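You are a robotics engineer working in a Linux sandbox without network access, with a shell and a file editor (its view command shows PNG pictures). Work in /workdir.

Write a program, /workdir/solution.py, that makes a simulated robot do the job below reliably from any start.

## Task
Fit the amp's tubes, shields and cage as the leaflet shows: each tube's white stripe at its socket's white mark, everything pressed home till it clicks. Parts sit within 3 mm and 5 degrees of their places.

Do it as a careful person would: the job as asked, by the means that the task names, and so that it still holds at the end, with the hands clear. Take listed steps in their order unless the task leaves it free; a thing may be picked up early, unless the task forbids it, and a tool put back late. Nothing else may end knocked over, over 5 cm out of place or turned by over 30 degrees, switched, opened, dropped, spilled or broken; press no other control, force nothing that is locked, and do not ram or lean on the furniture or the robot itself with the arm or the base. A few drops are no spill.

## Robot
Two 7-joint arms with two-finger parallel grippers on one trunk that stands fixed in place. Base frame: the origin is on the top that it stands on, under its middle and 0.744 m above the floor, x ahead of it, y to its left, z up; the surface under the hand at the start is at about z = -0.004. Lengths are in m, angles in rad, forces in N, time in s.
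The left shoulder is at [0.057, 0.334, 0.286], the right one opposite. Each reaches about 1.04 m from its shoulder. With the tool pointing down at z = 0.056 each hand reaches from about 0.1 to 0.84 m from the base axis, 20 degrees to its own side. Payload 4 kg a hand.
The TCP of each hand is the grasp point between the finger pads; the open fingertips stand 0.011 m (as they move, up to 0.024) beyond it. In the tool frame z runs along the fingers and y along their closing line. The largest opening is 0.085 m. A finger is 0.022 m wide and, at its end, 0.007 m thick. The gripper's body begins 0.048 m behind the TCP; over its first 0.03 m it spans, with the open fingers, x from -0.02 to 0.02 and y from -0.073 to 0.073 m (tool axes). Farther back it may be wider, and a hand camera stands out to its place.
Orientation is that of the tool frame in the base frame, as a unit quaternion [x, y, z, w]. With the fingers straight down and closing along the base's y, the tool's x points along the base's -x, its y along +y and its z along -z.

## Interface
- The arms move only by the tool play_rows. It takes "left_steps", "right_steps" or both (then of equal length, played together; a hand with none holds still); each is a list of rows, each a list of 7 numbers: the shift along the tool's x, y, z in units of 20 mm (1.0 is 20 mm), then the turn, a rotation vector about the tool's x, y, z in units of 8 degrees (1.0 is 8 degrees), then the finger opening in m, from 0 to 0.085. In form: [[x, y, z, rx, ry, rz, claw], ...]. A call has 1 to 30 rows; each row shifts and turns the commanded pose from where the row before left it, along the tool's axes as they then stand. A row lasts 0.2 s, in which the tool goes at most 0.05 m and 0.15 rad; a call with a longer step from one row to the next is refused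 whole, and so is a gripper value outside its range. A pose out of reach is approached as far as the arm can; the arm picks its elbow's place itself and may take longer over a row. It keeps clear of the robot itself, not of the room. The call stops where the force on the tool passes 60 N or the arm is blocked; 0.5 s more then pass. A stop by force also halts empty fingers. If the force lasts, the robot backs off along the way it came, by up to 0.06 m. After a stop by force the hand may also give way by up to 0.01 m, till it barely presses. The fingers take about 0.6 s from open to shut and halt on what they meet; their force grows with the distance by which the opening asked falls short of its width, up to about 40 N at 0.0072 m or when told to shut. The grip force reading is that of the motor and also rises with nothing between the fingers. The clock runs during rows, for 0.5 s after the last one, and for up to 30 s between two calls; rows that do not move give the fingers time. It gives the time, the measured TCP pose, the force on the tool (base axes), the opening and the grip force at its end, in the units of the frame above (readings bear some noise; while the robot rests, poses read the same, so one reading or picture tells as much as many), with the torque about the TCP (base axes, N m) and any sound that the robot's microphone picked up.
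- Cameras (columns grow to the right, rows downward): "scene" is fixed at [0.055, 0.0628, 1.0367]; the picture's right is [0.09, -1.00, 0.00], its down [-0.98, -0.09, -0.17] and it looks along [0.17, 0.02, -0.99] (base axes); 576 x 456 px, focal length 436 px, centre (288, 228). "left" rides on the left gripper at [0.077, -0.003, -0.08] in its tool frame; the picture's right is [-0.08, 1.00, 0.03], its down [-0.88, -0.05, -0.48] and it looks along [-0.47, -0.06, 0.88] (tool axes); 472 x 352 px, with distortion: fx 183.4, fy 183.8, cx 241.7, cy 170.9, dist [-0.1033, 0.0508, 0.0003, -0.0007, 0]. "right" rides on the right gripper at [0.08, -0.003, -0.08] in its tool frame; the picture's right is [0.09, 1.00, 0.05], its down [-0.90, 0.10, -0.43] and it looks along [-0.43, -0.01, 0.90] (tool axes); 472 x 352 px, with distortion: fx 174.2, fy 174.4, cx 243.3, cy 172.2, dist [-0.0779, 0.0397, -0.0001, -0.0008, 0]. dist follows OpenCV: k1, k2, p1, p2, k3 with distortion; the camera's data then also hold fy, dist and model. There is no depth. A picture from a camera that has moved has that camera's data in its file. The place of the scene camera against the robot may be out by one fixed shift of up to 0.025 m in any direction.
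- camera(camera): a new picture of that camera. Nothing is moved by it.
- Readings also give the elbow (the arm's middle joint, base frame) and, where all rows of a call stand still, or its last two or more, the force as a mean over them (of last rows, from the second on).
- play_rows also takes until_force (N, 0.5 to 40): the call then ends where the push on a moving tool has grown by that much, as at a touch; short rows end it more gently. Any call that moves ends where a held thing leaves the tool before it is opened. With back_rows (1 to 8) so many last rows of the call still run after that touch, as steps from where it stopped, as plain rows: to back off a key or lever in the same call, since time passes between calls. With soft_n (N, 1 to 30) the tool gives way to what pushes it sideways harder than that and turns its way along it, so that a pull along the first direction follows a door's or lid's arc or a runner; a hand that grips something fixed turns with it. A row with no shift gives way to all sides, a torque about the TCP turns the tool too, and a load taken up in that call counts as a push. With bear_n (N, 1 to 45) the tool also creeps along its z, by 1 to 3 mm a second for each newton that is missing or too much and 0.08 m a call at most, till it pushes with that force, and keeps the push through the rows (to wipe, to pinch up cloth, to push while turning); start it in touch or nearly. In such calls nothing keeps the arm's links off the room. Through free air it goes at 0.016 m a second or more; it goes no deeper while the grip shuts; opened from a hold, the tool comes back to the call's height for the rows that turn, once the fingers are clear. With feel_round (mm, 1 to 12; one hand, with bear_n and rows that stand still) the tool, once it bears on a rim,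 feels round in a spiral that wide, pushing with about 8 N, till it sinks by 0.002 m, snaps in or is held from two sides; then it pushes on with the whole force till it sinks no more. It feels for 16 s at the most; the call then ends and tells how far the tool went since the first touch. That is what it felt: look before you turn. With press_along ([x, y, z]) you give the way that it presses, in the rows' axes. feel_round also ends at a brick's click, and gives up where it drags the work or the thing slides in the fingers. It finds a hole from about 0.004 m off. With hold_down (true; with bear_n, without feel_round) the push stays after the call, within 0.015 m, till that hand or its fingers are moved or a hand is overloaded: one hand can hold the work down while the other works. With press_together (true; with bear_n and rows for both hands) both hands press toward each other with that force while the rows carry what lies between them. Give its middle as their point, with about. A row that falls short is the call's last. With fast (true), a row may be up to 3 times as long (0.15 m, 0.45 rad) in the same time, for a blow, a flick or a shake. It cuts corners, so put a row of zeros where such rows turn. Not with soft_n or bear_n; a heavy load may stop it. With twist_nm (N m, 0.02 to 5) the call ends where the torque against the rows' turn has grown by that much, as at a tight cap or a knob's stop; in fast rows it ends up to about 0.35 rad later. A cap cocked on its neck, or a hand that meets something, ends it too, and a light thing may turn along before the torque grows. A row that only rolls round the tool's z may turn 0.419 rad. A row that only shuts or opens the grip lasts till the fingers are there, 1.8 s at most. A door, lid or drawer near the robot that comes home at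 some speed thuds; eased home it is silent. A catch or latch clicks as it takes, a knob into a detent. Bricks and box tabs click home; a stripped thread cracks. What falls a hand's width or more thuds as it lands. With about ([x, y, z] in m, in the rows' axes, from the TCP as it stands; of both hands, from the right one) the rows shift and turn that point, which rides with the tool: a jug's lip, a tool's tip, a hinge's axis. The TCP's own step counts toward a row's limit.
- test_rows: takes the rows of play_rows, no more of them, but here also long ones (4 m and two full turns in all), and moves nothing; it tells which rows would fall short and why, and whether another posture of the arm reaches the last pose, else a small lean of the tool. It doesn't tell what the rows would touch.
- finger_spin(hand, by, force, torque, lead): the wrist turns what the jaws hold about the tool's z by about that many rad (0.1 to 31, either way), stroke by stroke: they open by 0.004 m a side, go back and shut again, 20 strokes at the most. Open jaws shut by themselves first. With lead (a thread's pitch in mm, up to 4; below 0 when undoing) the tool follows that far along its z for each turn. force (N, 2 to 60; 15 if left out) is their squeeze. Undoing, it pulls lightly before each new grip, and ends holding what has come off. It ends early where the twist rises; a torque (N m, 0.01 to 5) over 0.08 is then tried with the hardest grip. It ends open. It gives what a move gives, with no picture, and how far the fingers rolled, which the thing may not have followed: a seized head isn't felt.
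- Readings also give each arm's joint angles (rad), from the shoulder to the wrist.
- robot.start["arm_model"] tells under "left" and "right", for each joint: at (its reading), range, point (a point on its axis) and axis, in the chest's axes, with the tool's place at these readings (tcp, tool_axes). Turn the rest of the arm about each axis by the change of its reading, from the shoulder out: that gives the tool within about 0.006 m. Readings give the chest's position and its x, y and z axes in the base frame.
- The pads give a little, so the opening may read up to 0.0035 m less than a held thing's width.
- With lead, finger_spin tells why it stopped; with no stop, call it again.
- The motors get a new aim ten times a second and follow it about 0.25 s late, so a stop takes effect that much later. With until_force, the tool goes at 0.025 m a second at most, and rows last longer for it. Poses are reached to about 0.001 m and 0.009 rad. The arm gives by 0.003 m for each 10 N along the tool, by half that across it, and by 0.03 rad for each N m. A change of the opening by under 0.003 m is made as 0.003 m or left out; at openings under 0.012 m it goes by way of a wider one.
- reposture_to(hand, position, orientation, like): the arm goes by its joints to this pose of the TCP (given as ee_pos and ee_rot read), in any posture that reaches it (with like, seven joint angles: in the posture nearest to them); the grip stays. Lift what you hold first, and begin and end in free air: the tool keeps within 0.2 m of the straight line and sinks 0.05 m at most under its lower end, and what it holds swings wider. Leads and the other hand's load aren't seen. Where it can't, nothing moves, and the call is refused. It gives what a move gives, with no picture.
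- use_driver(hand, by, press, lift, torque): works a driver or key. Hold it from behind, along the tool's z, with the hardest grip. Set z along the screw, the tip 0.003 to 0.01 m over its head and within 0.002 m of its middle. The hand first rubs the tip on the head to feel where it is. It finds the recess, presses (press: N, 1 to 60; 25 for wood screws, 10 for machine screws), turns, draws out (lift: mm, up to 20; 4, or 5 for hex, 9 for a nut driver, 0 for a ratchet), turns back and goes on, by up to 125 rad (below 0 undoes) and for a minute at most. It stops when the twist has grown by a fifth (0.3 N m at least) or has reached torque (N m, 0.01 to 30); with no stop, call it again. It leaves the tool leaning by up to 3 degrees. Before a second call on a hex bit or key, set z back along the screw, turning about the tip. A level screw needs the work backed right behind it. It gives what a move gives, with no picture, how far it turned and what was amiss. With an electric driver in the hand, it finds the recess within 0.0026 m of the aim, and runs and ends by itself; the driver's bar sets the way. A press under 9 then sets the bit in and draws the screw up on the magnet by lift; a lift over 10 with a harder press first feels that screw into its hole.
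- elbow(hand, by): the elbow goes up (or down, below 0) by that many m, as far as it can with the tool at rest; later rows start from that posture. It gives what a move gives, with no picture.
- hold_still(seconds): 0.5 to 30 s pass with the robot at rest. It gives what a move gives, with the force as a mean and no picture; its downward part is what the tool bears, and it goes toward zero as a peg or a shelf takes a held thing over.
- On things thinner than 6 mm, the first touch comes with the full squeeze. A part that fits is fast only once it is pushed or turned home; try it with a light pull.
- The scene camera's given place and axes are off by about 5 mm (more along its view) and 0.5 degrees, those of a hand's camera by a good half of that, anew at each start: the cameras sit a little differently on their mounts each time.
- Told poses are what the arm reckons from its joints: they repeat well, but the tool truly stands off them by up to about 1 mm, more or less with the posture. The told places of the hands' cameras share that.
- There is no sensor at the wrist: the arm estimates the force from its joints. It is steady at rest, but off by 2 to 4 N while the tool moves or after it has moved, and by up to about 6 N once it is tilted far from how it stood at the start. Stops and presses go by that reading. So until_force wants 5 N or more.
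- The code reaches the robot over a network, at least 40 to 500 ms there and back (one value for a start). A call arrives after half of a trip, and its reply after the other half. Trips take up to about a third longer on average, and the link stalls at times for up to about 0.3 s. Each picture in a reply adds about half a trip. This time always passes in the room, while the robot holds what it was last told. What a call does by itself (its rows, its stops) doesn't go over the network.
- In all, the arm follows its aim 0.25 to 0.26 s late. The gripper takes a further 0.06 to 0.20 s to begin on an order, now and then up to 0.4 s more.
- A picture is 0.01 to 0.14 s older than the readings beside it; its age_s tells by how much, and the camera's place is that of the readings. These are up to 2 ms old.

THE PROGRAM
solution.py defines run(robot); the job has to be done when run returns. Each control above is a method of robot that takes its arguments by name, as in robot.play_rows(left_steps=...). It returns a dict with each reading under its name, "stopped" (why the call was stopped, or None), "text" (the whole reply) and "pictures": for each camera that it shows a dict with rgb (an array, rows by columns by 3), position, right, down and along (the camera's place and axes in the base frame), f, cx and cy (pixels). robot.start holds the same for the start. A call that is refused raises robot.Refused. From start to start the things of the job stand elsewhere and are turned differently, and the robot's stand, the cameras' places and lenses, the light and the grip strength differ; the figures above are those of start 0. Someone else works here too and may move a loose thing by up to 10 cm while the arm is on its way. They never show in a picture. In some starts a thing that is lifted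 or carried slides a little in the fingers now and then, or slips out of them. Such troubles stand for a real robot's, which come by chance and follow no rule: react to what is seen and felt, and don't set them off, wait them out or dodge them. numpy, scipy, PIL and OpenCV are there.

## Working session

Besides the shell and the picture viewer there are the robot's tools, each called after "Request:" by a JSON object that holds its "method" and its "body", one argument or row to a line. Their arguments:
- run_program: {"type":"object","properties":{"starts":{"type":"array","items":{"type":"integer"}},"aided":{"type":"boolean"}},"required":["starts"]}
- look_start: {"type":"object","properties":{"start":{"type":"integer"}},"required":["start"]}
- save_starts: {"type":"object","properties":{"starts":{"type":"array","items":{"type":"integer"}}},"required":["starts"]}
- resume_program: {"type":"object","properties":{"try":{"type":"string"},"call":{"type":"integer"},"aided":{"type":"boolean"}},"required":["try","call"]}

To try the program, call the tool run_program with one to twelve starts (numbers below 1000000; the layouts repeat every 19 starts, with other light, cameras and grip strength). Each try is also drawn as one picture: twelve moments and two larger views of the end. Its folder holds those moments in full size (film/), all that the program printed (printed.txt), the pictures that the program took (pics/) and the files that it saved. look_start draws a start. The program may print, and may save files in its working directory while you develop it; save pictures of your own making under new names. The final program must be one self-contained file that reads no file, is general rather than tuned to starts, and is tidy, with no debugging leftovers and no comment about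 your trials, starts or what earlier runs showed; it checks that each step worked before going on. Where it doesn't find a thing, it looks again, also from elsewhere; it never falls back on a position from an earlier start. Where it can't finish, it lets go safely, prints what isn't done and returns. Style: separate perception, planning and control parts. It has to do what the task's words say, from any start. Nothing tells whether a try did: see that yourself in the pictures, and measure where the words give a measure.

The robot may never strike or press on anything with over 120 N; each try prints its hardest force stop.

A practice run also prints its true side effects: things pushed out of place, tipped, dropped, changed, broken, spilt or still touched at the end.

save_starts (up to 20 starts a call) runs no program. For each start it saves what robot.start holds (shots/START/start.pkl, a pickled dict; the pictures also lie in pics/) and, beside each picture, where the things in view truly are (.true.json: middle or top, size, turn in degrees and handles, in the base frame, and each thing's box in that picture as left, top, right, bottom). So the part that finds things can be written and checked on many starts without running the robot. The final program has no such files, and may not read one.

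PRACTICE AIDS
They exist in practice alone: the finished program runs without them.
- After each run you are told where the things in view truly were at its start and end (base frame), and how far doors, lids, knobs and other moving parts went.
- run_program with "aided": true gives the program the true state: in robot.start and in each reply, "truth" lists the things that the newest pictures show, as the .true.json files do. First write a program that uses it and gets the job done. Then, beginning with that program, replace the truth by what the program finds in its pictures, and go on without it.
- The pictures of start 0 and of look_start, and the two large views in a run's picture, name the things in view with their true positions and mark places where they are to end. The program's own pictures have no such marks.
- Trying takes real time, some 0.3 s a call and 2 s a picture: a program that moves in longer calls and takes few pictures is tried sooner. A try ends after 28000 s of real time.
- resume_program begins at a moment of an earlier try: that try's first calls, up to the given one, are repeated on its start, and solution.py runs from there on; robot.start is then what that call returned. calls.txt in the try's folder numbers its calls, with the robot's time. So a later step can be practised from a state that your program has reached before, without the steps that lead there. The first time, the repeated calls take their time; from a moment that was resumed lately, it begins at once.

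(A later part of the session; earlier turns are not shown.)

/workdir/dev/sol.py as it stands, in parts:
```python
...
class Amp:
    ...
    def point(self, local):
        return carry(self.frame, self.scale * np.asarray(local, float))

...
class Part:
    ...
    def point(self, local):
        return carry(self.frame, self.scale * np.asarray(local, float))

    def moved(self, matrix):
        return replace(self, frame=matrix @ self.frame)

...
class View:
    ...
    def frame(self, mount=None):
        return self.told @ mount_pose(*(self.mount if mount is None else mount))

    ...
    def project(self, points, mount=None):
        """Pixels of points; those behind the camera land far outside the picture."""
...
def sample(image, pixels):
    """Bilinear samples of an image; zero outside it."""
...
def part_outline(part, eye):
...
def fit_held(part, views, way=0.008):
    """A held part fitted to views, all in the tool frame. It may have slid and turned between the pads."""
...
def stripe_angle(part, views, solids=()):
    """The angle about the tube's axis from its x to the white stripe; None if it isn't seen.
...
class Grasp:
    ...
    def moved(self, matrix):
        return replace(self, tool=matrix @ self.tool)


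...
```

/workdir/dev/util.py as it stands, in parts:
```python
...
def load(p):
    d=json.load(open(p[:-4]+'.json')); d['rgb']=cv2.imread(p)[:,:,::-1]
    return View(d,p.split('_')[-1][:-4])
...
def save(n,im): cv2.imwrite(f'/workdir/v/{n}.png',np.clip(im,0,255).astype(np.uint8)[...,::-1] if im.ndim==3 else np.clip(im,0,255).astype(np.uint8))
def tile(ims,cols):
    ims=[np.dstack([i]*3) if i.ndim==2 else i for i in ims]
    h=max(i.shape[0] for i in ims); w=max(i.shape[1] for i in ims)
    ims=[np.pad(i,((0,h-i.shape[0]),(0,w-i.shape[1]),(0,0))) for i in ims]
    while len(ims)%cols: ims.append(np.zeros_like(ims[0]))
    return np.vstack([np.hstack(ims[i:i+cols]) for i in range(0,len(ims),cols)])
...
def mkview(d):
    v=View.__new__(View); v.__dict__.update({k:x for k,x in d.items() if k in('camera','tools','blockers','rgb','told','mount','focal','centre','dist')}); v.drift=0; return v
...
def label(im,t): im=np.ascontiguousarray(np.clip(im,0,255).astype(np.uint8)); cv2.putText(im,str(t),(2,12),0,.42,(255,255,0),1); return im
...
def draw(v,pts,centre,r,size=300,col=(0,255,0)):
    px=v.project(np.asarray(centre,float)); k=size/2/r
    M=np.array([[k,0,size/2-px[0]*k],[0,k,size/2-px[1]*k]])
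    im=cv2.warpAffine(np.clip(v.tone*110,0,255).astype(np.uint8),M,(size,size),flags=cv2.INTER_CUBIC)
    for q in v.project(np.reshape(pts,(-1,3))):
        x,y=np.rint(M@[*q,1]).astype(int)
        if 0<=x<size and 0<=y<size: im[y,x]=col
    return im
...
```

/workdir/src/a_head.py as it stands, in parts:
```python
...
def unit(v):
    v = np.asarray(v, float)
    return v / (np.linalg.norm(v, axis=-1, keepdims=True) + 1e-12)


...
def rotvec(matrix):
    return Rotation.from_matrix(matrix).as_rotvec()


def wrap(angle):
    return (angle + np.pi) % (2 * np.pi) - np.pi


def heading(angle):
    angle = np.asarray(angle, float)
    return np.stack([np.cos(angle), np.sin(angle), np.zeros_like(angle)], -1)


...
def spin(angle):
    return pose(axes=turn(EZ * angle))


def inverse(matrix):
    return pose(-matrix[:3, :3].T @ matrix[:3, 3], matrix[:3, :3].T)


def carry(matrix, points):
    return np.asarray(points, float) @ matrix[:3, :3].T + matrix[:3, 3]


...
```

```bash
cd /workdir && cat src/cc_edges.py | sed -n 60,158p; sed -n 1,110p src/e_parts.py
```

```text
def pivot(point, twist):
    """A freedom of a fit: a turn about a point by up to the given rotation vector."""
    skew = np.cross(np.eye(3), twist)
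    return pose(-skew @ point, skew) - np.diag([0, 0, 0, 1])


def on_bench(point, way, angle):
    return [slide(EX * way), slide(EY * way), pivot(point, EZ * angle)]


class EdgeSearch:
    """The edges that lie across an outline in several views, and how the freedoms shift the outline."""

    STEP = 0.5

    def __init__(self, outline, frame, freedoms, views, solids):
        found, whole = [], 1e-9
        for view in views:
            pieces = carry(frame, outline(carry(inverse(frame), view.eye)))
            pixels = view.project(pieces)
            lengths = np.linalg.norm(pixels[:, 0] - pixels[:, -1], axis=1)
            seen = view.sees(pieces, solids).all(1) & (lengths > 1)
            whole += np.minimum(lengths / 5, 1).sum()
            if seen.any():
                middles, pixels = pieces[seen].mean(1), pixels[seen]
                normals = unit(np.gradient(pixels, axis=1)[..., ::-1] * [1, -1])
                moved = view.project(np.array([middles] + [middles + 0.01 * carry(f, middles) for f in freedoms]))
                slopes = ((moved[1:] - moved[0]) * normals.mean(1)).sum(-1).T / 0.01
                if any(view.drift for view in views):
                    slopes = np.hstack([slopes, view.drift * normals.mean(1)])
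                found.append((view, pixels, normals, slopes, np.minimum(lengths[seen] / 5, 1)))
        self.count = sum(len(f[1]) for f in found)
        if not self.count:
            return
        self.slopes, self.weights = np.vstack([f[3] for f in found]), np.concatenate([f[4] for f in found])
        self.in_sight = self.weights.sum() / whole
        reach = min(int(np.linalg.norm(self.slopes, axis=1).max() * 1.2) + 5, 50)
        self.offsets = np.arange(-reach, reach + 0.1, self.STEP)
        colours = np.vstack([sample(view.tone, pixels[:, :, None] + normals[:, :, None] * self.offsets[:, None]).mean(1)
                             for view, pixels, normals, _, _ in found])
        rise = np.sqrt((np.gradient(colours, self.STEP, axis=1) ** 2).mean(-1))
        before, after = np.roll(rise, 1, axis=1), np.roll(rise, -1, axis=1)
        contrast = (rise / (colours.mean(-1) + 0.15)) ** 2
        self.strength = contrast / (contrast + 0.045 ** 2) * (rise >= before) * (rise > after)
        self.places = self.offsets + self.STEP * summit(before, rise, after)

    def spread(self, sigma):
        taps = np.arange(-int(6 * sigma), int(6 * sigma) + 1) * self.STEP
        spread = np.exp(ndimage.grey_dilation(np.log(self.strength + 1e-6), mode="nearest",
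                                              structure=-0.5 * (taps[None] / sigma) ** 2))
        spread[:, [0, -1]] = 0
        return np.float32(spread)

    def support(self, trials, sigma):
        """For each row of values the share of the outline that lies on edges."""
        columns = np.clip(np.float32(trials @ self.slopes.T - self.offsets[0]) / self.STEP, 0, len(self.offsets) - 1)
        rows = np.tile(np.arange(self.count, dtype=np.float32), (len(trials), 1))
        return cv2.remap(self.spread(sigma), columns, rows, cv2.INTER_LINEAR) @ self.weights / self.weights.sum()

    def merit(self, values):
        """The support beyond what the pictures' edges give by chance."""
        chance = self.spread(0.7).mean(1) @ self.weights / self.weights.sum()
        return float((self.support(values[None], 0.7)[0] - chance) / (1 - chance)) * min(1, self.in_sight / 0.5)

    def best(self):
        """The values with the most support: a random search that narrows, then least squares."""
        random, count = np.random.default_rng(0), self.slopes.shape[1]
        span = np.median(np.linalg.norm(self.slopes, axis=1))
        trials = np.vstack([np.zeros(count), random.uniform(-1, 1, (60 * count ** 2, count))])
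        for scatter in (0.15, 0.06, 0.025):
            kept = trials[np.argsort(-self.support(trials, max(0.7, scatter * span * 0.6)))[:12]]
            trials = np.vstack([kept, kept.repeat(8 * count, 0) + random.normal(0, scatter, (96 * count, count))])
        values, every = kept[0], np.arange(self.count)
        for sigma in (1.0, 1.0, 0.8, 0.8, 0.7, 0.7):
            pull = self.strength * np.exp(-0.5 * ((self.places - (self.slopes @ values)[:, None]) / sigma) ** 2)
            nearest = pull.argmax(1)
            weighted = self.slopes.T * (pull[every, nearest] * self.weights)
            values = np.linalg.solve(weighted @ self.slopes + 2 * np.eye(count), weighted @ self.places[every, nearest])
        return values


def fit_outline(outline, frame, freedoms, views, solids=(), rounds=(1.0, 0.25)):
    """The pose near `frame` at which the outline lies best on the pictures' edges, and its support.

    Views that may have drifted are brought into line with it.
    """
    support = 0.0
    for share in rounds:
        search = EdgeSearch(outline, frame, np.multiply(freedoms, share), views, solids)
        if search.count < 8:
            return frame, 0.0
        values = search.best()
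        frame = expm(np.tensordot(values[:len(freedoms)] * share, freedoms, 1)) @ frame
        support = search.merit(values)
        for view in views:
            view.centre = view.centre + view.drift * values[-2:]
    return frame, support
# ======================================================================================
# Perception: the parts
# ======================================================================================

PLAIN_BASE = (-45, -20, 20, 45), (0.0155, 0.027, 0.03)
HOLDER_GLOW = np.array([1.15, 0.88, 0.58])


def ramp(value, zero, one):
    return np.clip((value - zero) / (one - zero), 0, 1)


def hues(tone, floor=0.02):
    """Red over green and green over blue, as logarithms."""
    logs = np.log(tone + floor)
    return logs[..., 0] - logs[..., 1], logs[..., 1] - logs[..., 2]


def greyness(tone):
    return ramp(np.hypot(*hues(tone, 0.4)), 0.28, 0.14)


def colour_match(kind, tone):
    """From 0 to 1: how well colours suit a tube's base, a shield or the cage."""
    level, (red, yellow) = tone.mean(-1), hues(tone)
    if kind is PREAMP:
        return (ramp(red, 0.15, 0.32) * ramp(red, 0.95, 0.7) * ramp(yellow, 0, 0.15)
                * ramp(level, 2.0, 1.5) * ramp(level, 0.25, 0.45))
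    if kind is RECTIFIER:
        return ramp(red, 0.55, 0.8) * ramp(tone[..., 0], 0.3, 0.5)
    if kind is SHIELD:
        return greyness(tone) * ramp(level, 0.25, 0.45)
    return greyness(tone) * (ramp(level, 0.85, 0.5) if kind is POWER else ramp(level, 0.7, 0.4))


def part_outline(part, eye):
    kind, scale = part.kind, part.scale
    if kind is CAGE:
        return box_outline(eye, *part.corners)
    if kind is SHIELD:
        return drum_outline(eye, 0, part.length, part.radius)
    from_above = unit(eye)[2] > 0.5
    return scale * np.vstack([
        drum_outline(eye / scale, 0.002, PINS - 0.002, 0.0037, rims=(False, False))[:2 * (unit(eye)[2] < 0.3)],
        drum_outline(eye / scale, PINS, BASE_TOP, kind.radius, lids=(True, False)),
        drum_outline(eye / scale, BASE_TOP + 0.003, kind.length - 0.012, kind.top_radius,
                     rims=(False, from_above), lids=(False, False)),
        dome_outline(eye / scale, kind.length - 0.01, kind.length + 0.0005, kind.top_radius)[:99 * part.is_standing]])


def fit_part(part, freedoms, views, solids=(), rounds=(1.0, 0.25)):
    frame, support = fit_outline(partial(part_outline, part), part.frame, freedoms, views, solids, rounds)
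    return replace(part, frame=frame, score=support)


def near_side(part, view, radius, angles, heights):
    """Points on a cylinder round the part's axis, at angles from the side that faces the camera."""
    eye = carry(inverse(part.frame), view.eye)
    places = grid(np.arctan2(eye[1], eye[0]) + np.radians(angles), heights)
    return part.point(radius * heading(places[:, 0]) + places[:, 1:] * EZ)


def sheen(shield, view, solids):
    """How much the light changes round a shield; flat things show none. None if it isn't seen."""
    points = near_side(shield, view, SHIELD.radius, range(-40, 41, 10), np.linspace(0.012, 0.065, 6)).reshape(9, 6, 3)
    seen = view.sees(points, solids).all(0)
    if seen.sum() < 3:
        return None
    light = np.median(sample(view.tone, view.project(points[:, seen])).mean(-1), axis=1)
    return ramp(np.median(np.abs(np.diff(np.log(light + 0.1)))), 0.005, 0.09)


def lettering(tube, view, solids):
    """How much a tube's label stands out from its base. None if it isn't seen."""
    label = view.colours(near_side(tube, view, tube.kind.radius, range(-50, 51, 10), (0.02, 0.022)), solids)
    plain = view.colours(near_side(tube, view, tube.kind.radius, *PLAIN_BASE), solids)
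    if len(label) <= 8 or len(plain) <= 4:
        return None
    return ramp(np.percentile(label[:, 2], 70) / np.median(plain[:, 2]), 0.9, 1.5)


def likeness(part, views, solids=()):
    """From 0 to 1: how well the colours seen at the part's place suit it."""
    kind, body, dimness, marks = part.kind, [[0.0]], [[1.0]], []
    is_lying = abs(part.axis[2]) < 0.5
    light = HOLDER_GLOW if kind is POWER and part.is_standing else 1
    for view in views:
        if kind is CAGE:
            points = part.point(grid([0], np.linspace(-0.05, 0.05, 7), np.linspace(0.005, 0.1, 7)))
        elif abs(unit(view.eye - part.middle) @ part.axis) > 0.94:
            continue
        elif kind is SHIELD:
            points = near_side(part, view, kind.radius, (-62, 62), np.linspace(0.01, 0.067, 6))
            around = view.colours(near_side(part, view, 0.034, (-90, 90), np.linspace(-0.02, 0.1, 8)), solids)
            if len(around):
                dimness.append(ramp(view.colours(points, solids).mean(-1) / np.median(around), 1.6, 1.15) ** 2)
        else:
            points = near_side(part, view, kind.radius, *PLAIN_BASE)
            inner = near_side(part, view, 0.004, (-50, 0, 50), np.linspace(0.045, kind.length - 0.008, 5))
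            tone = view.colours(inner, solids)
            dimness.append(greyness(tone) * ramp(tone.mean(-1), 1.15, 0.8) ** is_lying)
        body.append(colour_match(kind, view.colours(points, solids) / light))
        if is_lying and kind is not CAGE:
            marks.append((lettering if kind.is_tube else sheen)(part, view, solids))
    marked = np.median([mark for mark in marks if mark is not None] or [0.4 if marks else 1.0])
    return float(np.concatenate(body).mean() * np.concatenate(dimness).mean() * marked)


def top_evidence(part, views, solids=()):
    """Above zero if a shield's or the cage's top is where its frame has it, below if at its foot.
```

```bash
cd /workdir && cat > /tmp/t.py <<'E'
exec(open('/workdir/dev/util.py').read())
rows=pickle.load(open('/workdir/dev/yaw.pkl','rb'))
rows.sort(key=lambda r:-abs(r[-1][2]))
ims=[]
for run,ins,ver,hand,name,r in rows[:5]:
    d=pickle.load(open(ins,'rb')); p=d['found']; s=d['stripe']
    vs=d['views'][:-1]
    f=[unit(carry(inverse(p.frame),v.eye)*[1,1,0])@heading(s) for v in vs]
    for k in sorted(np.argsort(f)[-4:]):
        v=vs[k]
        pts=np.vstack([carry(p.frame,part_outline(p,carry(inverse(p.frame),v.eye))).reshape(-1,3),p.point((p.kind.radius+.0006)*heading(s)+np.outer(np.linspace(.012,.033,8),EZ))])
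        v.tone=v.rgb/np.float32(90)
        ims.append(label(draw(v,pts,p.point(EZ*.025),45,240),f'{run[-2:]} {r[2]:.1f} f{np.degrees(np.arccos(f[k])):.0f}'))
save('a',tile(ims,4))
E
python3 /tmp/t.py
```

```text
(no output)
```

View /workdir/v/a.png

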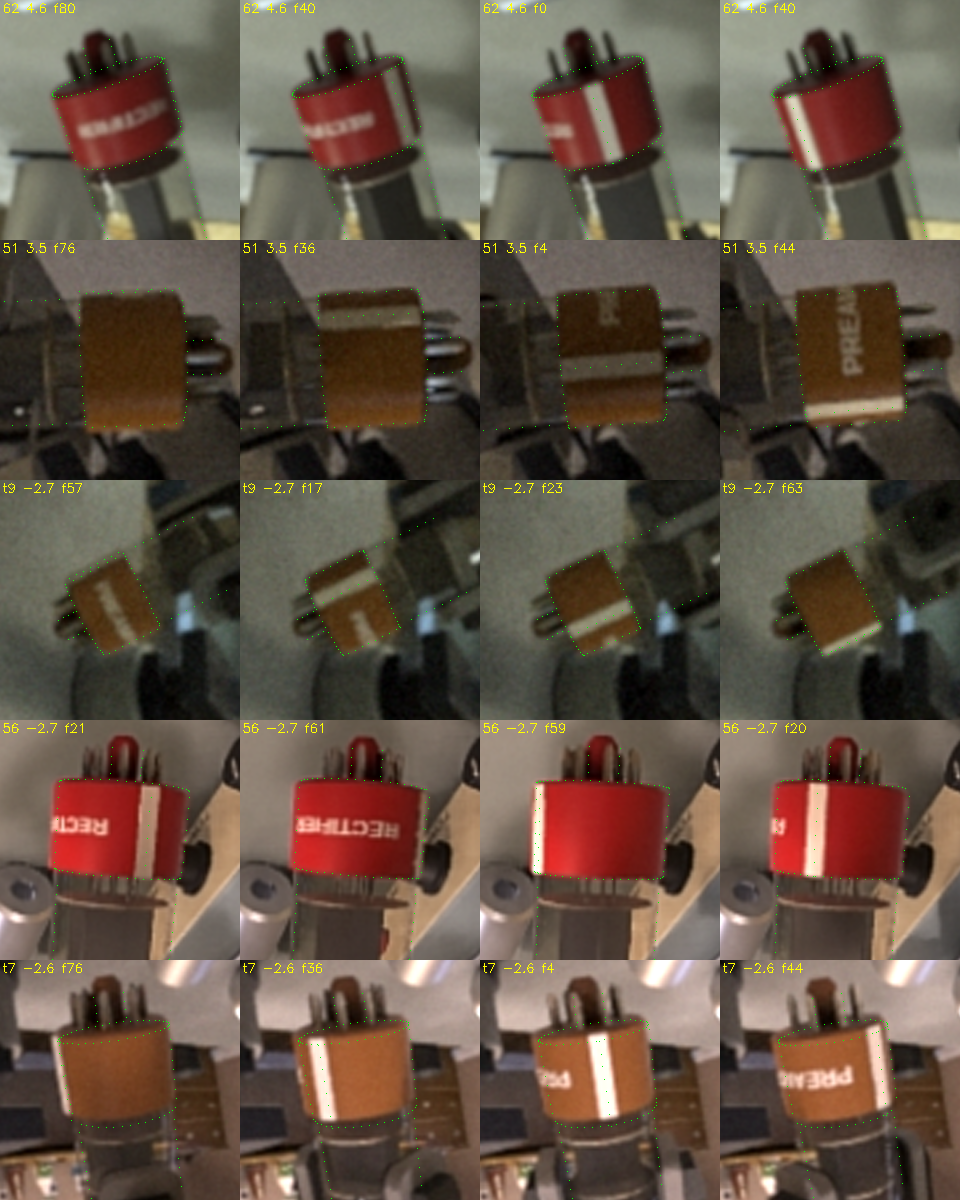

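```bash
cd /workdir && cat > dev/t_stripe2.py <<'E'
exec(open('/workdir/dev/util.py').read())
rows=pickle.load(open('/workdir/dev/yaw.pkl','rb'))
out=[]
for run,ins,ver,hand,name,r in rows:
    d=pickle.load(open(ins,'rb')); s=d['stripe']
    vs=d['views'][:-1]
    for v in vs:
        t=v.told; v.told=v.tools[hand]@t; v.tone; v.robot_range; v.told=t
    c0=vs[0].centre.copy()
    p=fit_held(d['part'],vs)
    s2=stripe_angle(p,vs)
    s=s+rotvec(p.frame[:3,:3].T@d['found'].frame[:3,:3])[2]
    way=np.sign(rotvec(vs[0].tools[hand][:3,:3].T@vs[1].tools[hand][:3,:3])[2])
    out.append(dict(run=run,hand=hand,part=p,views=[{**v.__dict__} for v in vs],true=s+np.radians(r[0]),old=s2,way=way,drift=vs[0].centre-c0,two=DEBUG['stripes']))
for o in out: o['part']=(o['part'].kind.name,o['part'].scale,o['part'].frame)
pickle.dump(out,open('/tmp/stripes.pkl','wb'))
e=np.degrees([wrap(o['true']-o['old']) for o in out]); w=np.array([o['way'] for o in out]); r=np.array([o['run'][:3] for o in out])
for k in ('020','021','023'): print(k,e[r==k].std(),(e*w)[r==k].mean())
print(np.std([np.diff(o['two'][0]) for o in out]))
for h in HANDS: print(h,np.mean([x for x,o in zip(e,out) if o['hand']==h]))
for k in TUBES: print(k.name,np.mean([x for x,o in zip(e,out) if o['part'][0]==k.name]),np.std([x for x,o in zip(e,out) if o['part'][0]==k.name]))
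E
python3 dev/t_stripe2.py; sed -n 1,58p src/cc_edges.py
```

```text
# ======================================================================================
# Perception: fitting outlines to the edges in pictures
# ======================================================================================

def cut(curve, count):
    """A curve over 0..1 as short pieces of four points each."""
    return curve(((np.arange(count * 4) + 0.5) / (count * 4))[:, None]).reshape(count, 4, 3)


def straight(start, end, size=0.01):
    start, end = np.asarray(start, float), np.asarray(end, float)
    return cut(lambda share: start + share * (end - start), max(1, round(np.linalg.norm(end - start) / size)))


def circle(centre, radius, size=0.008):
    return cut(lambda share: centre + radius * heading(2 * np.pi * share[:, 0]), max(6, round(6.3 * radius / size)))


def drum_outline(eye, low, high, radius, rims=(True, True), lids=(True, True)):
    """The edges of a cylinder along z that show from the eye. A lid is an end that nothing covers."""
    facing, side = np.arctan2(eye[1], eye[0]), np.hypot(eye[0], eye[1])
    pieces = [np.empty((0, 4, 3))]
    if side > 1.5 * radius:
        for sign in (-1, 1):
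            flank = radius * heading(facing + sign * np.arccos(radius / side))
            pieces.append(straight(flank + low * EZ, flank + high * EZ))
    for height, outward, has_rim, is_lid in zip((low, high), (-1, 1), rims, lids):
        if has_rim:
            arcs = circle(height * EZ, radius)
            in_front = (arcs[..., :2] @ eye[:2]).min(1) > radius ** 2
            pieces.append(arcs[in_front | (is_lid and outward * unit(eye - height * EZ)[2] > 0.1)])
    return np.vstack(pieces)


def dome_outline(eye, low, high, radius):
    """The silhouette of half an ellipsoid that rises along z from one height to another."""
    size = np.array([radius, radius, high - low])
    toward = (eye - low * EZ) / size
    near = min(1 / np.linalg.norm(toward), 0.9)
    arcs = circle(EZ * near, np.sqrt(1 - near ** 2), 0.006 / radius) @ axes_from(toward, EX).T
    return low * EZ + size * arcs[arcs[..., 2].mean(1) > 0]


def box_outline(eye, low, high, size=0.012):
    corners = np.array([low, high], float)
    pieces = []
    for along in range(3):
        a, b = (along + 1) % 3, (along + 2) % 3
        for i, j in np.ndindex(2, 2):
            if (2 * i - 1) * (eye[a] - corners[i, a]) > 0 or (2 * j - 1) * (eye[b] - corners[j, b]) > 0:
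                ends = corners.copy()
                ends[:, a], ends[:, b] = corners[i, a], corners[j, b]
                pieces.append(straight(*ends, size))
    return np.vstack(pieces)


def slide(way):
    """A freedom of a fit: a shift by up to the given way."""bash:  8165 Killed                     python3 dev/t_stripe2.py
```

```bash
cd /workdir && sed -i "s/views=\[{\*\*v.__dict__} for v in vs\]/views=[{**{k:x for k,x in v.__dict__.items() if k not in ('tone','robot_range')},'wb':(v.rgb[0,0]+2.)\/v.tone[0,0]} for v in vs]/" dev/t_stripe2.py && time python3 dev/t_stripe2.py; free -m; df -h /workdir | tail -1
```

```text
               total        used        free      shared  buff/cache   available
Mem:            3983         581        2273          13        1362        3402
Swap:              0           0           0
/dev/vda        252G   12G   70G  15% /Traceback (most recent call last):
  File "/workdir/dev/t_stripe2.py", line 17, in <module>
    e=np.degrees([wrap(o['true']-o['old']) for o in out]); w=np.array([o['way'] for o in out]); r=np.array([o['run'][:3] for o in out])
                       ~~~~~~~~~^~~~~~~~~
TypeError: unsupported operand type(s) for -: 'float' and 'NoneType'

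real	0m37.363s
user	0m36.198s
sys	0m1.633s
```

```bash
cd /workdir && cat > dev/t_stripe3.py <<'E'
exec(open('/workdir/dev/util.py').read())
out=pickle.load(open('/tmp/stripes.pkl','rb'))
print([(o['run'],o['part'][0]) for o in out if o['old'] is None])
out=[o for o in out if o['old'] is not None]
K={k.name:k for k in TUBES}
def case(o):
    vs=[]
    for d in o['views']:
        v=mkview(d); v.tone=(v.rgb+np.float32(2))/np.float32(d['wb']); v.robot_range=np.full(v.rgb.shape[:2],9,np.float32); vs.append(v)
    return Part(K[o['part'][0]],*o['part'][1:]),vs
def report(est):
    e=np.degrees([wrap(o['true']-x) for o,x in zip(out,est)]); w=np.array([o['way'] for o in out]); r=np.array([o['run'][:3] for o in out])
    print('all %.2f %.2f'%(e.mean(),e.std()),np.sort(np.abs(e))[-5:].round(1),'runs',[(k,e[r==k].std().round(2).item(),(e*w)[r==k].mean().round(2).item()) for k in ('020','021','023')],
      'hands',[np.mean([x for x,o in zip(e,out) if o['hand']==h]).round(2).item() for h in HANDS],'kinds',[np.std([x for x,o in zip(e,out) if o['part'][0]==k.name]).round(2).item() for k in TUBES])
    return e
report([o['old'] for o in out])
print(np.std([np.diff(o['two'][0]) for o in out]))
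E
python3 dev/t_stripe3.py
```

```text
[('020_start12', 'power tube'), ('020_start7', 'power tube')]
all 0.07 1.36 [2.6 2.7 2.7 3.5 4.6] runs [('020', 1.37, -0.02), ('021', 1.25, -0.09), ('023', 1.47, -0.2)] hands [0.59, -0.21] kinds [1.34, 0.99, 1.59]
2.0174004314116325
```

```bash
cd /workdir && cat > /tmp/t.py <<'E'
exec(open('/workdir/dev/t_stripe3.py').read())
STEP=0.0001
def prof(part,view,angle):
    eye=carry(inverse(part.frame),view.eye)/part.scale
    face,far=np.arctan2(eye[1],eye[0]),np.hypot(*eye[:2])
    u=np.arange(-220,221)*STEP
    pts=u[None,:,None]*heading(face+np.pi/2)+np.linspace(.0145,.0305,9)[:,None,None]*EZ
    return sample(view.tone,view.project(part.point(pts))),face,far
P=[]
for o in out:
    p,vs=case(o); P.append([prof(p,v,o['old']) for v in vs])
pickle.dump(P,open('/tmp/prof.pkl','wb'))
ims=[]
e=np.degrees([wrap(o['true']-o['old']) for o in out])
for i in np.argsort(-abs(e))[:9]:
    R=K[out[i]['part'][0]].radius
    im=np.vstack([np.repeat(t,3,0) for t,f,far in P[i]])*130
    for k,(t,f,far) in enumerate(P[i]):
        for s in (-1,1): im[27*k:27*k+4,int(round(220+s*R*far/np.sqrt(far**2-R**2)/STEP))]=(0,255,0)
        a=out[i]['true']-f; r=R+.0006
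        if np.cos(a)>.3: im[27*k:27*k+6,int(round(220+r*np.sin(a)*far/(far-r*np.cos(a))/STEP))]=(0,0,255)
    ims.append(label(im,f"{out[i]['run']} {e[i]:.1f}"))
save('a',tile(ims,3))
E
python3 /tmp/t.py
```

```text
[('020_start12', 'power tube'), ('020_start7', 'power tube')]
all 0.07 1.36 [2.6 2.7 2.7 3.5 4.6] runs [('020', 1.37, -0.02), ('021', 1.25, -0.09), ('023', 1.47, -0.2)] hands [0.59, -0.21] kinds [1.34, 0.99, 1.59]
2.0174004314116325
```

View /workdir/v/a.png

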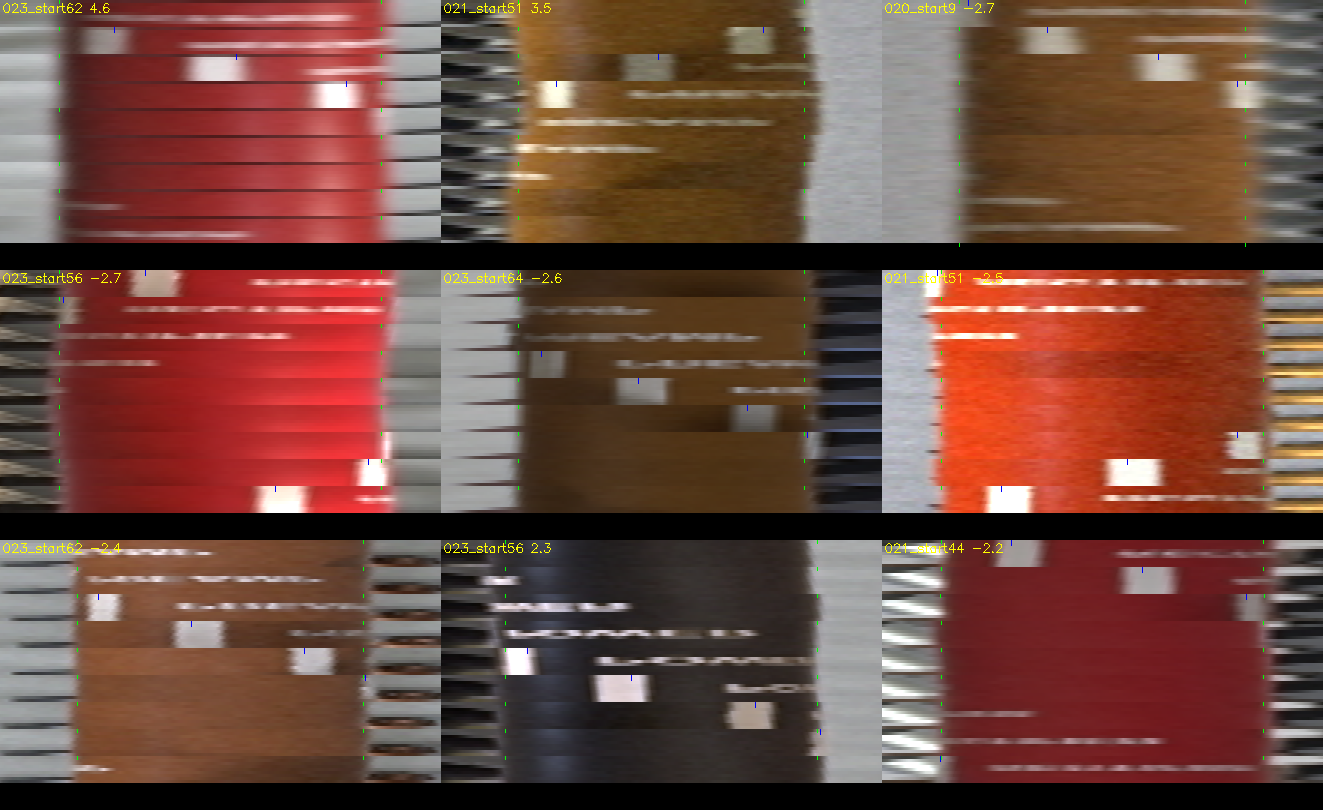

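```bash
cd /workdir && cat > /tmp/t.py <<'E'
exec(open('/workdir/dev/t_stripe3.py').read())
STEP=0.0001; u=np.arange(-220,221)*STEP
P=pickle.load(open('/tmp/prof.pkl','rb'))
def edge(rise,at,reach,fl):
    w=rise*(np.abs(u-at)<reach); k=np.argmax(w*np.exp(-.5*((u-at)/reach)**2))
    m=np.maximum(rise-fl*rise[k],0)*(np.abs(u-u[k])<.0012)
    return (m@u)/m.sum(),rise[k]
def est(o,pr,g=1,fl=.6,rr=.0006,lim=.65,pw=2,mode='med'):
    R=K[o['part'][0]].radius; A=[];W=[]
    for t,f,far in pr:
        a=wrap(o['old']-f)
        if np.cos(a)<lim: continue
        t=np.log(t+.15) if g==0 else t**g
        d=np.linalg.norm(ndimage.gaussian_filter1d(t,3,axis=1,order=1),axis=-1)
        rise=np.median(d,0) if mode=='med' else d.mean(0)
        (l,sl),(r,sr)=[edge(rise,s*R,.0018,fl) for s in(-1,1)]
        c=(l+r)/2; k=(r-l)/2/(R*far/np.sqrt(far**2-R**2))
        pos=lambda a:(R+rr)*np.sin(a)*far/(far-(R+rr)*np.cos(a))
        e=[edge(rise,pos(a+s*.0022/R),.0012,fl)[0]-c for s in(-1,1)]
        tab=np.linspace(-1.3,1.3,300); A.append(f+np.interp(e,pos(tab),tab).mean()); W.append(np.cos(a)**pw/(1+((k-1.01)/.02)**2))
        KS.append(k)
    A=o['old']+wrap(np.array(A)-o['old']); SP.append(np.degrees(A-o['true']))
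    return np.average(A,weights=W)
for kw in [{},dict(g=0),dict(g=2.2),dict(fl=.3),dict(lim=.85),dict(mode='mean'),dict(rr=.0003),dict(rr=.001),{}]:
    KS=[];SP=[]; print(kw,end=' '); e=report([est(o,p,**kw) for o,p in zip(out,P)])
print(np.mean(KS),np.std(KS))
for i in np.argsort(-abs(e))[:8]: print(out[i]['run'],out[i]['part'][0],e[i].round(1),wrap(np.radians(SP[i]))*57.3,out[i]['part'][2][:3,2])
E
python3 /tmp/t.py; grep -E "^(19[0-9]|20[0-9]) " runs/023_start62/log.txt | cut -c1-330
```

```text
[('020_start12', 'power tube'), ('020_start7', 'power tube')]
all 0.07 1.36 [2.6 2.7 2.7 3.5 4.6] runs [('020', 1.37, -0.02), ('021', 1.25, -0.09), ('023', 1.47, -0.2)] hands [0.59, -0.21] kinds [1.34, 0.99, 1.59]
2.0174004314116325
{} all nan nan [3.8 5.7 5.8 6.3 nan] runs [('020', nan, nan), ('021', 1.25, -0.0), ('023', 1.12, -0.14)] hands [0.19, nan] kinds [nan, 0.69, 1.32]
{'g': 0} all nan nan [3.6 5.2 5.8 6.1 nan] runs [('020', nan, nan), ('021', 1.3, -0.07), ('023', 1.22, -0.14)] hands [-0.04, nan] kinds [nan, 0.62, 1.44]
{'g': 2.2} all nan nan [3.2 3.8 5.3 7.4 nan] runs [('020', nan, nan), ('021', 1.34, -0.13), ('023', 1.31, -0.15)] hands [0.44, nan] kinds [nan, 0.74, 1.37]
{'fl': 0.3} all nan nan [2.9 5.2 5.7 6.2 nan] runs [('020', nan, nan), ('021', 1.22, -0.0), ('023', 1.07, -0.15)] hands [0.2, nan] kinds [nan, 0.69, 1.29]
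{'lim': 0.85} all nan nan [1.9 2.6 5.  6.5 nan] runs [('020', nan, nan), ('021', 1.06, -0.11), ('023', 1.17, -0.18)] hands [-0.03, nan] kinds [nan, 0.58, 1.45]
{'mode': 'mean'} all nan nan [3.4 5.7 5.9 6.4 nan] runs [('020', nan, nan), ('021', 1.19, -0.03), ('023', 1.11, -0.16)] hands [0.19, nan] kinds [nan, 0.58, 1.35]
{'rr': 0.0003} all nan nan [5.  5.9 6.4 7.6 nan] runs [('020', nan, nan), ('021', 1.23, 0.02), ('023', 1.11, -0.11)] hands [0.14, nan] kinds [nan, 0.61, 1.33]
{'rr': 0.001} all nan nan [2.5 3.8 5.8 6.2 nan] runs [('020', nan, nan), ('021', 1.29, -0.11), ('023', 1.23, -0.23)] hands [0.22, nan] kinds [nan, 0.81, 1.37]
{} all nan nan [3.8 5.7 5.8 6.3 nan] runs [('020', nan, nan), ('021', 1.25, -0.0), ('023', 1.12, -0.14)] hands [0.19, nan] kinds [nan, 0.69, 1.32]
nan nan
021_start51 preamp tube 6.3 [ -4.6966  -4.9752 -12.7949] [-0.0159  0.0273 -0.9995]
023_start62 rectifier 5.8 [-6.0488 -6.5011 -4.2205] [ 0.0057  0.0008 -1.    ]
020_start7 preamp tube 5.7 [ 0.3557 -0.7574 -8.7299] [-0.0201 -0.0066 -0.9998]
020_start5 preamp tube 3.8 [-7.9468 -0.5759  0.3395] [ 0.0345  0.0181 -0.9992]
021_start44 preamp tube -2.3 [ 5.5191 -1.203   0.4485] [ 0.0076  0.0141 -0.9999]
021_start52 power tube 2.0 [-8.6897 -1.5028 -2.236 ] [-0.0156 -0.0014 -0.9999]
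020_start9 preamp tube 1.9 [-1.2166 -0.5819  1.4143 -4.1157] [ 0.0231  0.0074 -0.9997]
021_start39 preamp tube 1.8 [-2.2075 -0.0857] [-0.1163 -0.0021 -0.9932]
190 c670 t1400 cpu76 r1153 roll  q=[-0.222  0.6   -0.834  2.391 -1.073  0.394 -2.738] drift=0.05946 lev=0.05068
191 c672 t1401 cpu76 r1154 roll  q=[-0.222  0.6   -0.834  2.391 -1.073  0.394 -2.738] drift=0.05946 lev=0.05068
192 c674 t1403 cpu76 r1156 roll  q=[-0.319  0.682 -1.     2.388 -0.855  0.283 -2.265] drift=0.1711 lev=0.06212
193 c676 t1404 cpu77 r1158 roll  q=[-0.37   0.754 -1.107  2.393 -0.571  0.202 -1.854] drift=0.4551 lev=0.08531
194 c678 t1406 cpu77 r1160 roll  q=[-0.398  0.796 -1.168  2.389 -0.255  0.182 -1.48 ] drift=0.7711 lev=0.1085
195 c680 t1412 cpu77 r1164 roll  q=[-0.26   0.625 -0.899  2.391 -1.016  0.349 -0.014] drift=0.01014 lev=0.05189
196 c682 t1413 cpu77 r1166 roll  q=[-0.346  0.719 -1.049  2.391 -0.757  0.244  0.436] drift=0.2691 lev=0.06971
197 c684 t1415 cpu77 r1168 roll  q=[-0.387  0.777 -1.136  2.389 -0.428  0.194  0.796] drift=0.5981 lev=0.09719
198 c686 t1420 cpu77 r1173 roll  q=[-0.279  0.641 -0.93   2.396 -0.997  0.323  2.063] drift=0.03654 lev=0.05194
199 c688 t1421 cpu77 r1175 inspect rectifier hand=right score=0.5651 foot=[-0.0004 -0.0002  0.0932] axis=[ 0.0057  0.0008 -1.    ] stripe=4.756 ev=(1.056007 -0.082650125) at=[ 0.2321 -0.0207  0.1487] drift=0.3281 TRUTH [([0.221, 0.009, 0.116], 42.0, 45)]
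200 c689 t1421 cpu77 r1175 hold rectifier hand=right slid=0 match=0.39184517 TRUTH [([0.221, 0.009, 0.115], 42.0, 45)]
201 c691 t1428 cpu77 r1181 refused  hand=right a=[-0.464  0.497 -1.14   2.32  -0.696  0.496  2.339] b=[-0.1337  0.4467 -1.2076  1.8298  0.458   1.1809 -1.2946] text=it found no way there; nothing moved
202 c694 t1440 cpu77 r1192 hold rectifier hand=right slid=0 match=0.3781255 TRUTH [([0.33, -0.087, 0.195], -87.0, 0)]
203 c694 t1440 cpu77 r1192 hover rectifier hand=right offset=[0.0004 0.0005 0.    ] expect=[ 0.3301 -0.0871  0.1953] TRUTH [([0.33, -0.087, 0.195], -87.0, 0)]
204 c696 t1445 cpu77 r1196 hold rectifier hand=right slid=0 match=0.39854303 TRUTH [([0.33, -0.088, 0.123], -87.0, 0)]
205 c698 t1448 cpu77 r1199 lower  spot=[0. 0. 0.] height=1.225e-05 force=[-1.9 -1.6  5.6] click=False off=[0.0002 0.0001 0.    ]
206 c699 t1449 cpu77 r1200 event  call=play_rows heard=snap stopped=None L=(0.3796 0.4002 0.3601) R=(0.3305 -0.0865 0.1507)
207 c699 t1449 cpu77 r1200 pressed  pushes=[6. 7.] click=True force=[-2.  -0.8  7.3] over=0.001612
208 c703 t1454 cpu77 r1203 checkpoint  
209 c711 t1478 cpu78 r1215 verify rectifier score=0.4138 shift=[0.0002 0.0002 0.    ] stripe=3.427 followed=(0.3939 0.001514) TRUTH [([0.33, -0.087, 0.104], -87.0, 0), ([0.36, 0.007, 0.057], -92.0, 0)]/tmp/t.py:7: RuntimeWarning: invalid value encountered in scalar divide
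  return (m@u)/m.sum(),rise[k]
```

```bash
cd /workdir && cat > /tmp/t2.py <<'E'
exec(open('/workdir/dev/util.py').read())
rows=pickle.load(open('/workdir/dev/yaw.pkl','rb'))
X=[]
for run,ins,ver,hand,name,r in rows:
    d=pickle.load(open(ins,'rb')); s=d['stripe']; T=d['views'][-2].tools[hand]
    F=T@d['found'].frame@spin(s-np.pi)@spin(-np.pi/2)
    mid=d['found'].moved(T).middle
    t=min(d['truth'],key=lambda t:np.linalg.norm(t['centre']-mid))
    a=np.linspace(-15,15,301); y=[np.degrees(wrap(np.arctan2(*(F@spin(np.radians(x)))[[1,0],0])-np.radians(t['yaw']))) for x in a]
    X.append((a[np.argmin(np.abs(y))],r[0]))
    if abs(X[-1][0]-r[0])>1.3: print(run,name,np.round(X[-1],1),ins[-15:])
X=np.array(X); print(X.std(0),np.diff(X).std())
E
python3 /tmp/t2.py
```

```text
020_start0 preamp tube [-15.   -0.1] 024_inspect.pkl
020_start0 preamp tube [15.  -1.1] 050_inspect.pkl
020_start0 power tube [-15.   -1.1] 070_inspect.pkl
020_start0 rectifier [15.  -0.1] 086_inspect.pkl
020_start12 preamp tube [-15.    0.5] 016_inspect.pkl
020_start12 preamp tube [-15.    1.5] 056_inspect.pkl
020_start12 power tube [-15.   -0.5] 102_inspect.pkl
020_start4 preamp tube [-15.   -1.5] 021_inspect.pkl
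020_start4 preamp tube [-15.   -0.5] 063_inspect.pkl
020_start4 power tube [-15.    1.5] 090_inspect.pkl
020_start5 preamp tube [-15.   -1.4] 016_inspect.pkl
020_start5 preamp tube [-15.   -0.4] 040_inspect.pkl
020_start5 power tube [-15.    1.6] 081_inspect.pkl
020_start5 rectifier [-15.    1.6] 106_inspect.pkl
020_start7 preamp tube [15.  -2.6] 020_inspect.pkl
020_start7 preamp tube [15.   1.4] 058_inspect.pkl
020_start7 power tube [-15.    0.4] 083_inspect.pkl
020_start9 preamp tube [-15.   -2.7] 022_inspect.pkl
020_start9 preamp tube [-15.    1.3] 084_inspect.pkl
023_start62 preamp tube [ 0.1 -2.4] 107_inspect.pkl
[6.1447 1.3611] 6.1247432200873355
```

```bash
cd /workdir && cat > /tmp/t2.py <<'E'
exec(open('/workdir/dev/t_stripe3.py').read())
STEP=0.0001; u=np.arange(-220,221)*STEP
P=pickle.load(open('/tmp/prof.pkl','rb'))
def edge(rise,at,reach,fl):
    w=rise*(np.abs(u-at)<reach); k=np.argmax(w*np.exp(-.5*((u-at)/reach)**2))
    m=np.maximum(rise-fl*rise[k],0)*(np.abs(u-u[k])<.0012)
    return (m@u)/m.sum(),rise[k]
e=np.degrees([wrap(o['true']-o['old']) for o in out])
ims=[]
idx=list(np.argsort(-abs(e))[:2])+[i for i,o in enumerate(out) if o['part'][0]=='rectifier' and abs(e[i])<.3][:2]+[i for i,o in enumerate(out) if o['part'][0]=='preamp tube' and abs(e[i])<.3][:2]
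for i in np.array(idx)[[0,2,3,1,4,5]]:
    o=out[i]; p,vs=case(o); R=p.kind.radius; rowsim=[]
    for v,(t,f,far) in zip(vs,P[i]):
        rise=np.median(np.linalg.norm(ndimage.gaussian_filter1d(t,3,axis=1,order=1),axis=-1),0)
        c=np.mean([edge(rise,s*R,.0018,.5)[0] for s in(-1,1)])
        a=o['true']+np.radians(np.arange(-30,170,.5))
        pts=(R+.0003)*heading(a)[None]+np.linspace(.017,.025,30)[:,None,None]*EZ+c*heading(f+np.pi/2)
        im=sample(v.tone,v.project(p.point(pts)))*130*(np.cos(a-f)>.45)[None,:,None]
        im[:3,::20]=(0,255,0); rowsim.append(im)
    ims.append(label(np.vstack(rowsim),f"{o['run']} {e[i]:.1f}"))
save('a',tile(ims,3))
E
python3 /tmp/t2.py
```

```text
[('020_start12', 'power tube'), ('020_start7', 'power tube')]
all 0.07 1.36 [2.6 2.7 2.7 3.5 4.6] runs [('020', 1.37, -0.02), ('021', 1.25, -0.09), ('023', 1.47, -0.2)] hands [0.59, -0.21] kinds [1.34, 0.99, 1.59]
2.0174004314116325/tmp/t2.py:7: RuntimeWarning: invalid value encountered in scalar divide
  return (m@u)/m.sum(),rise[k]
```

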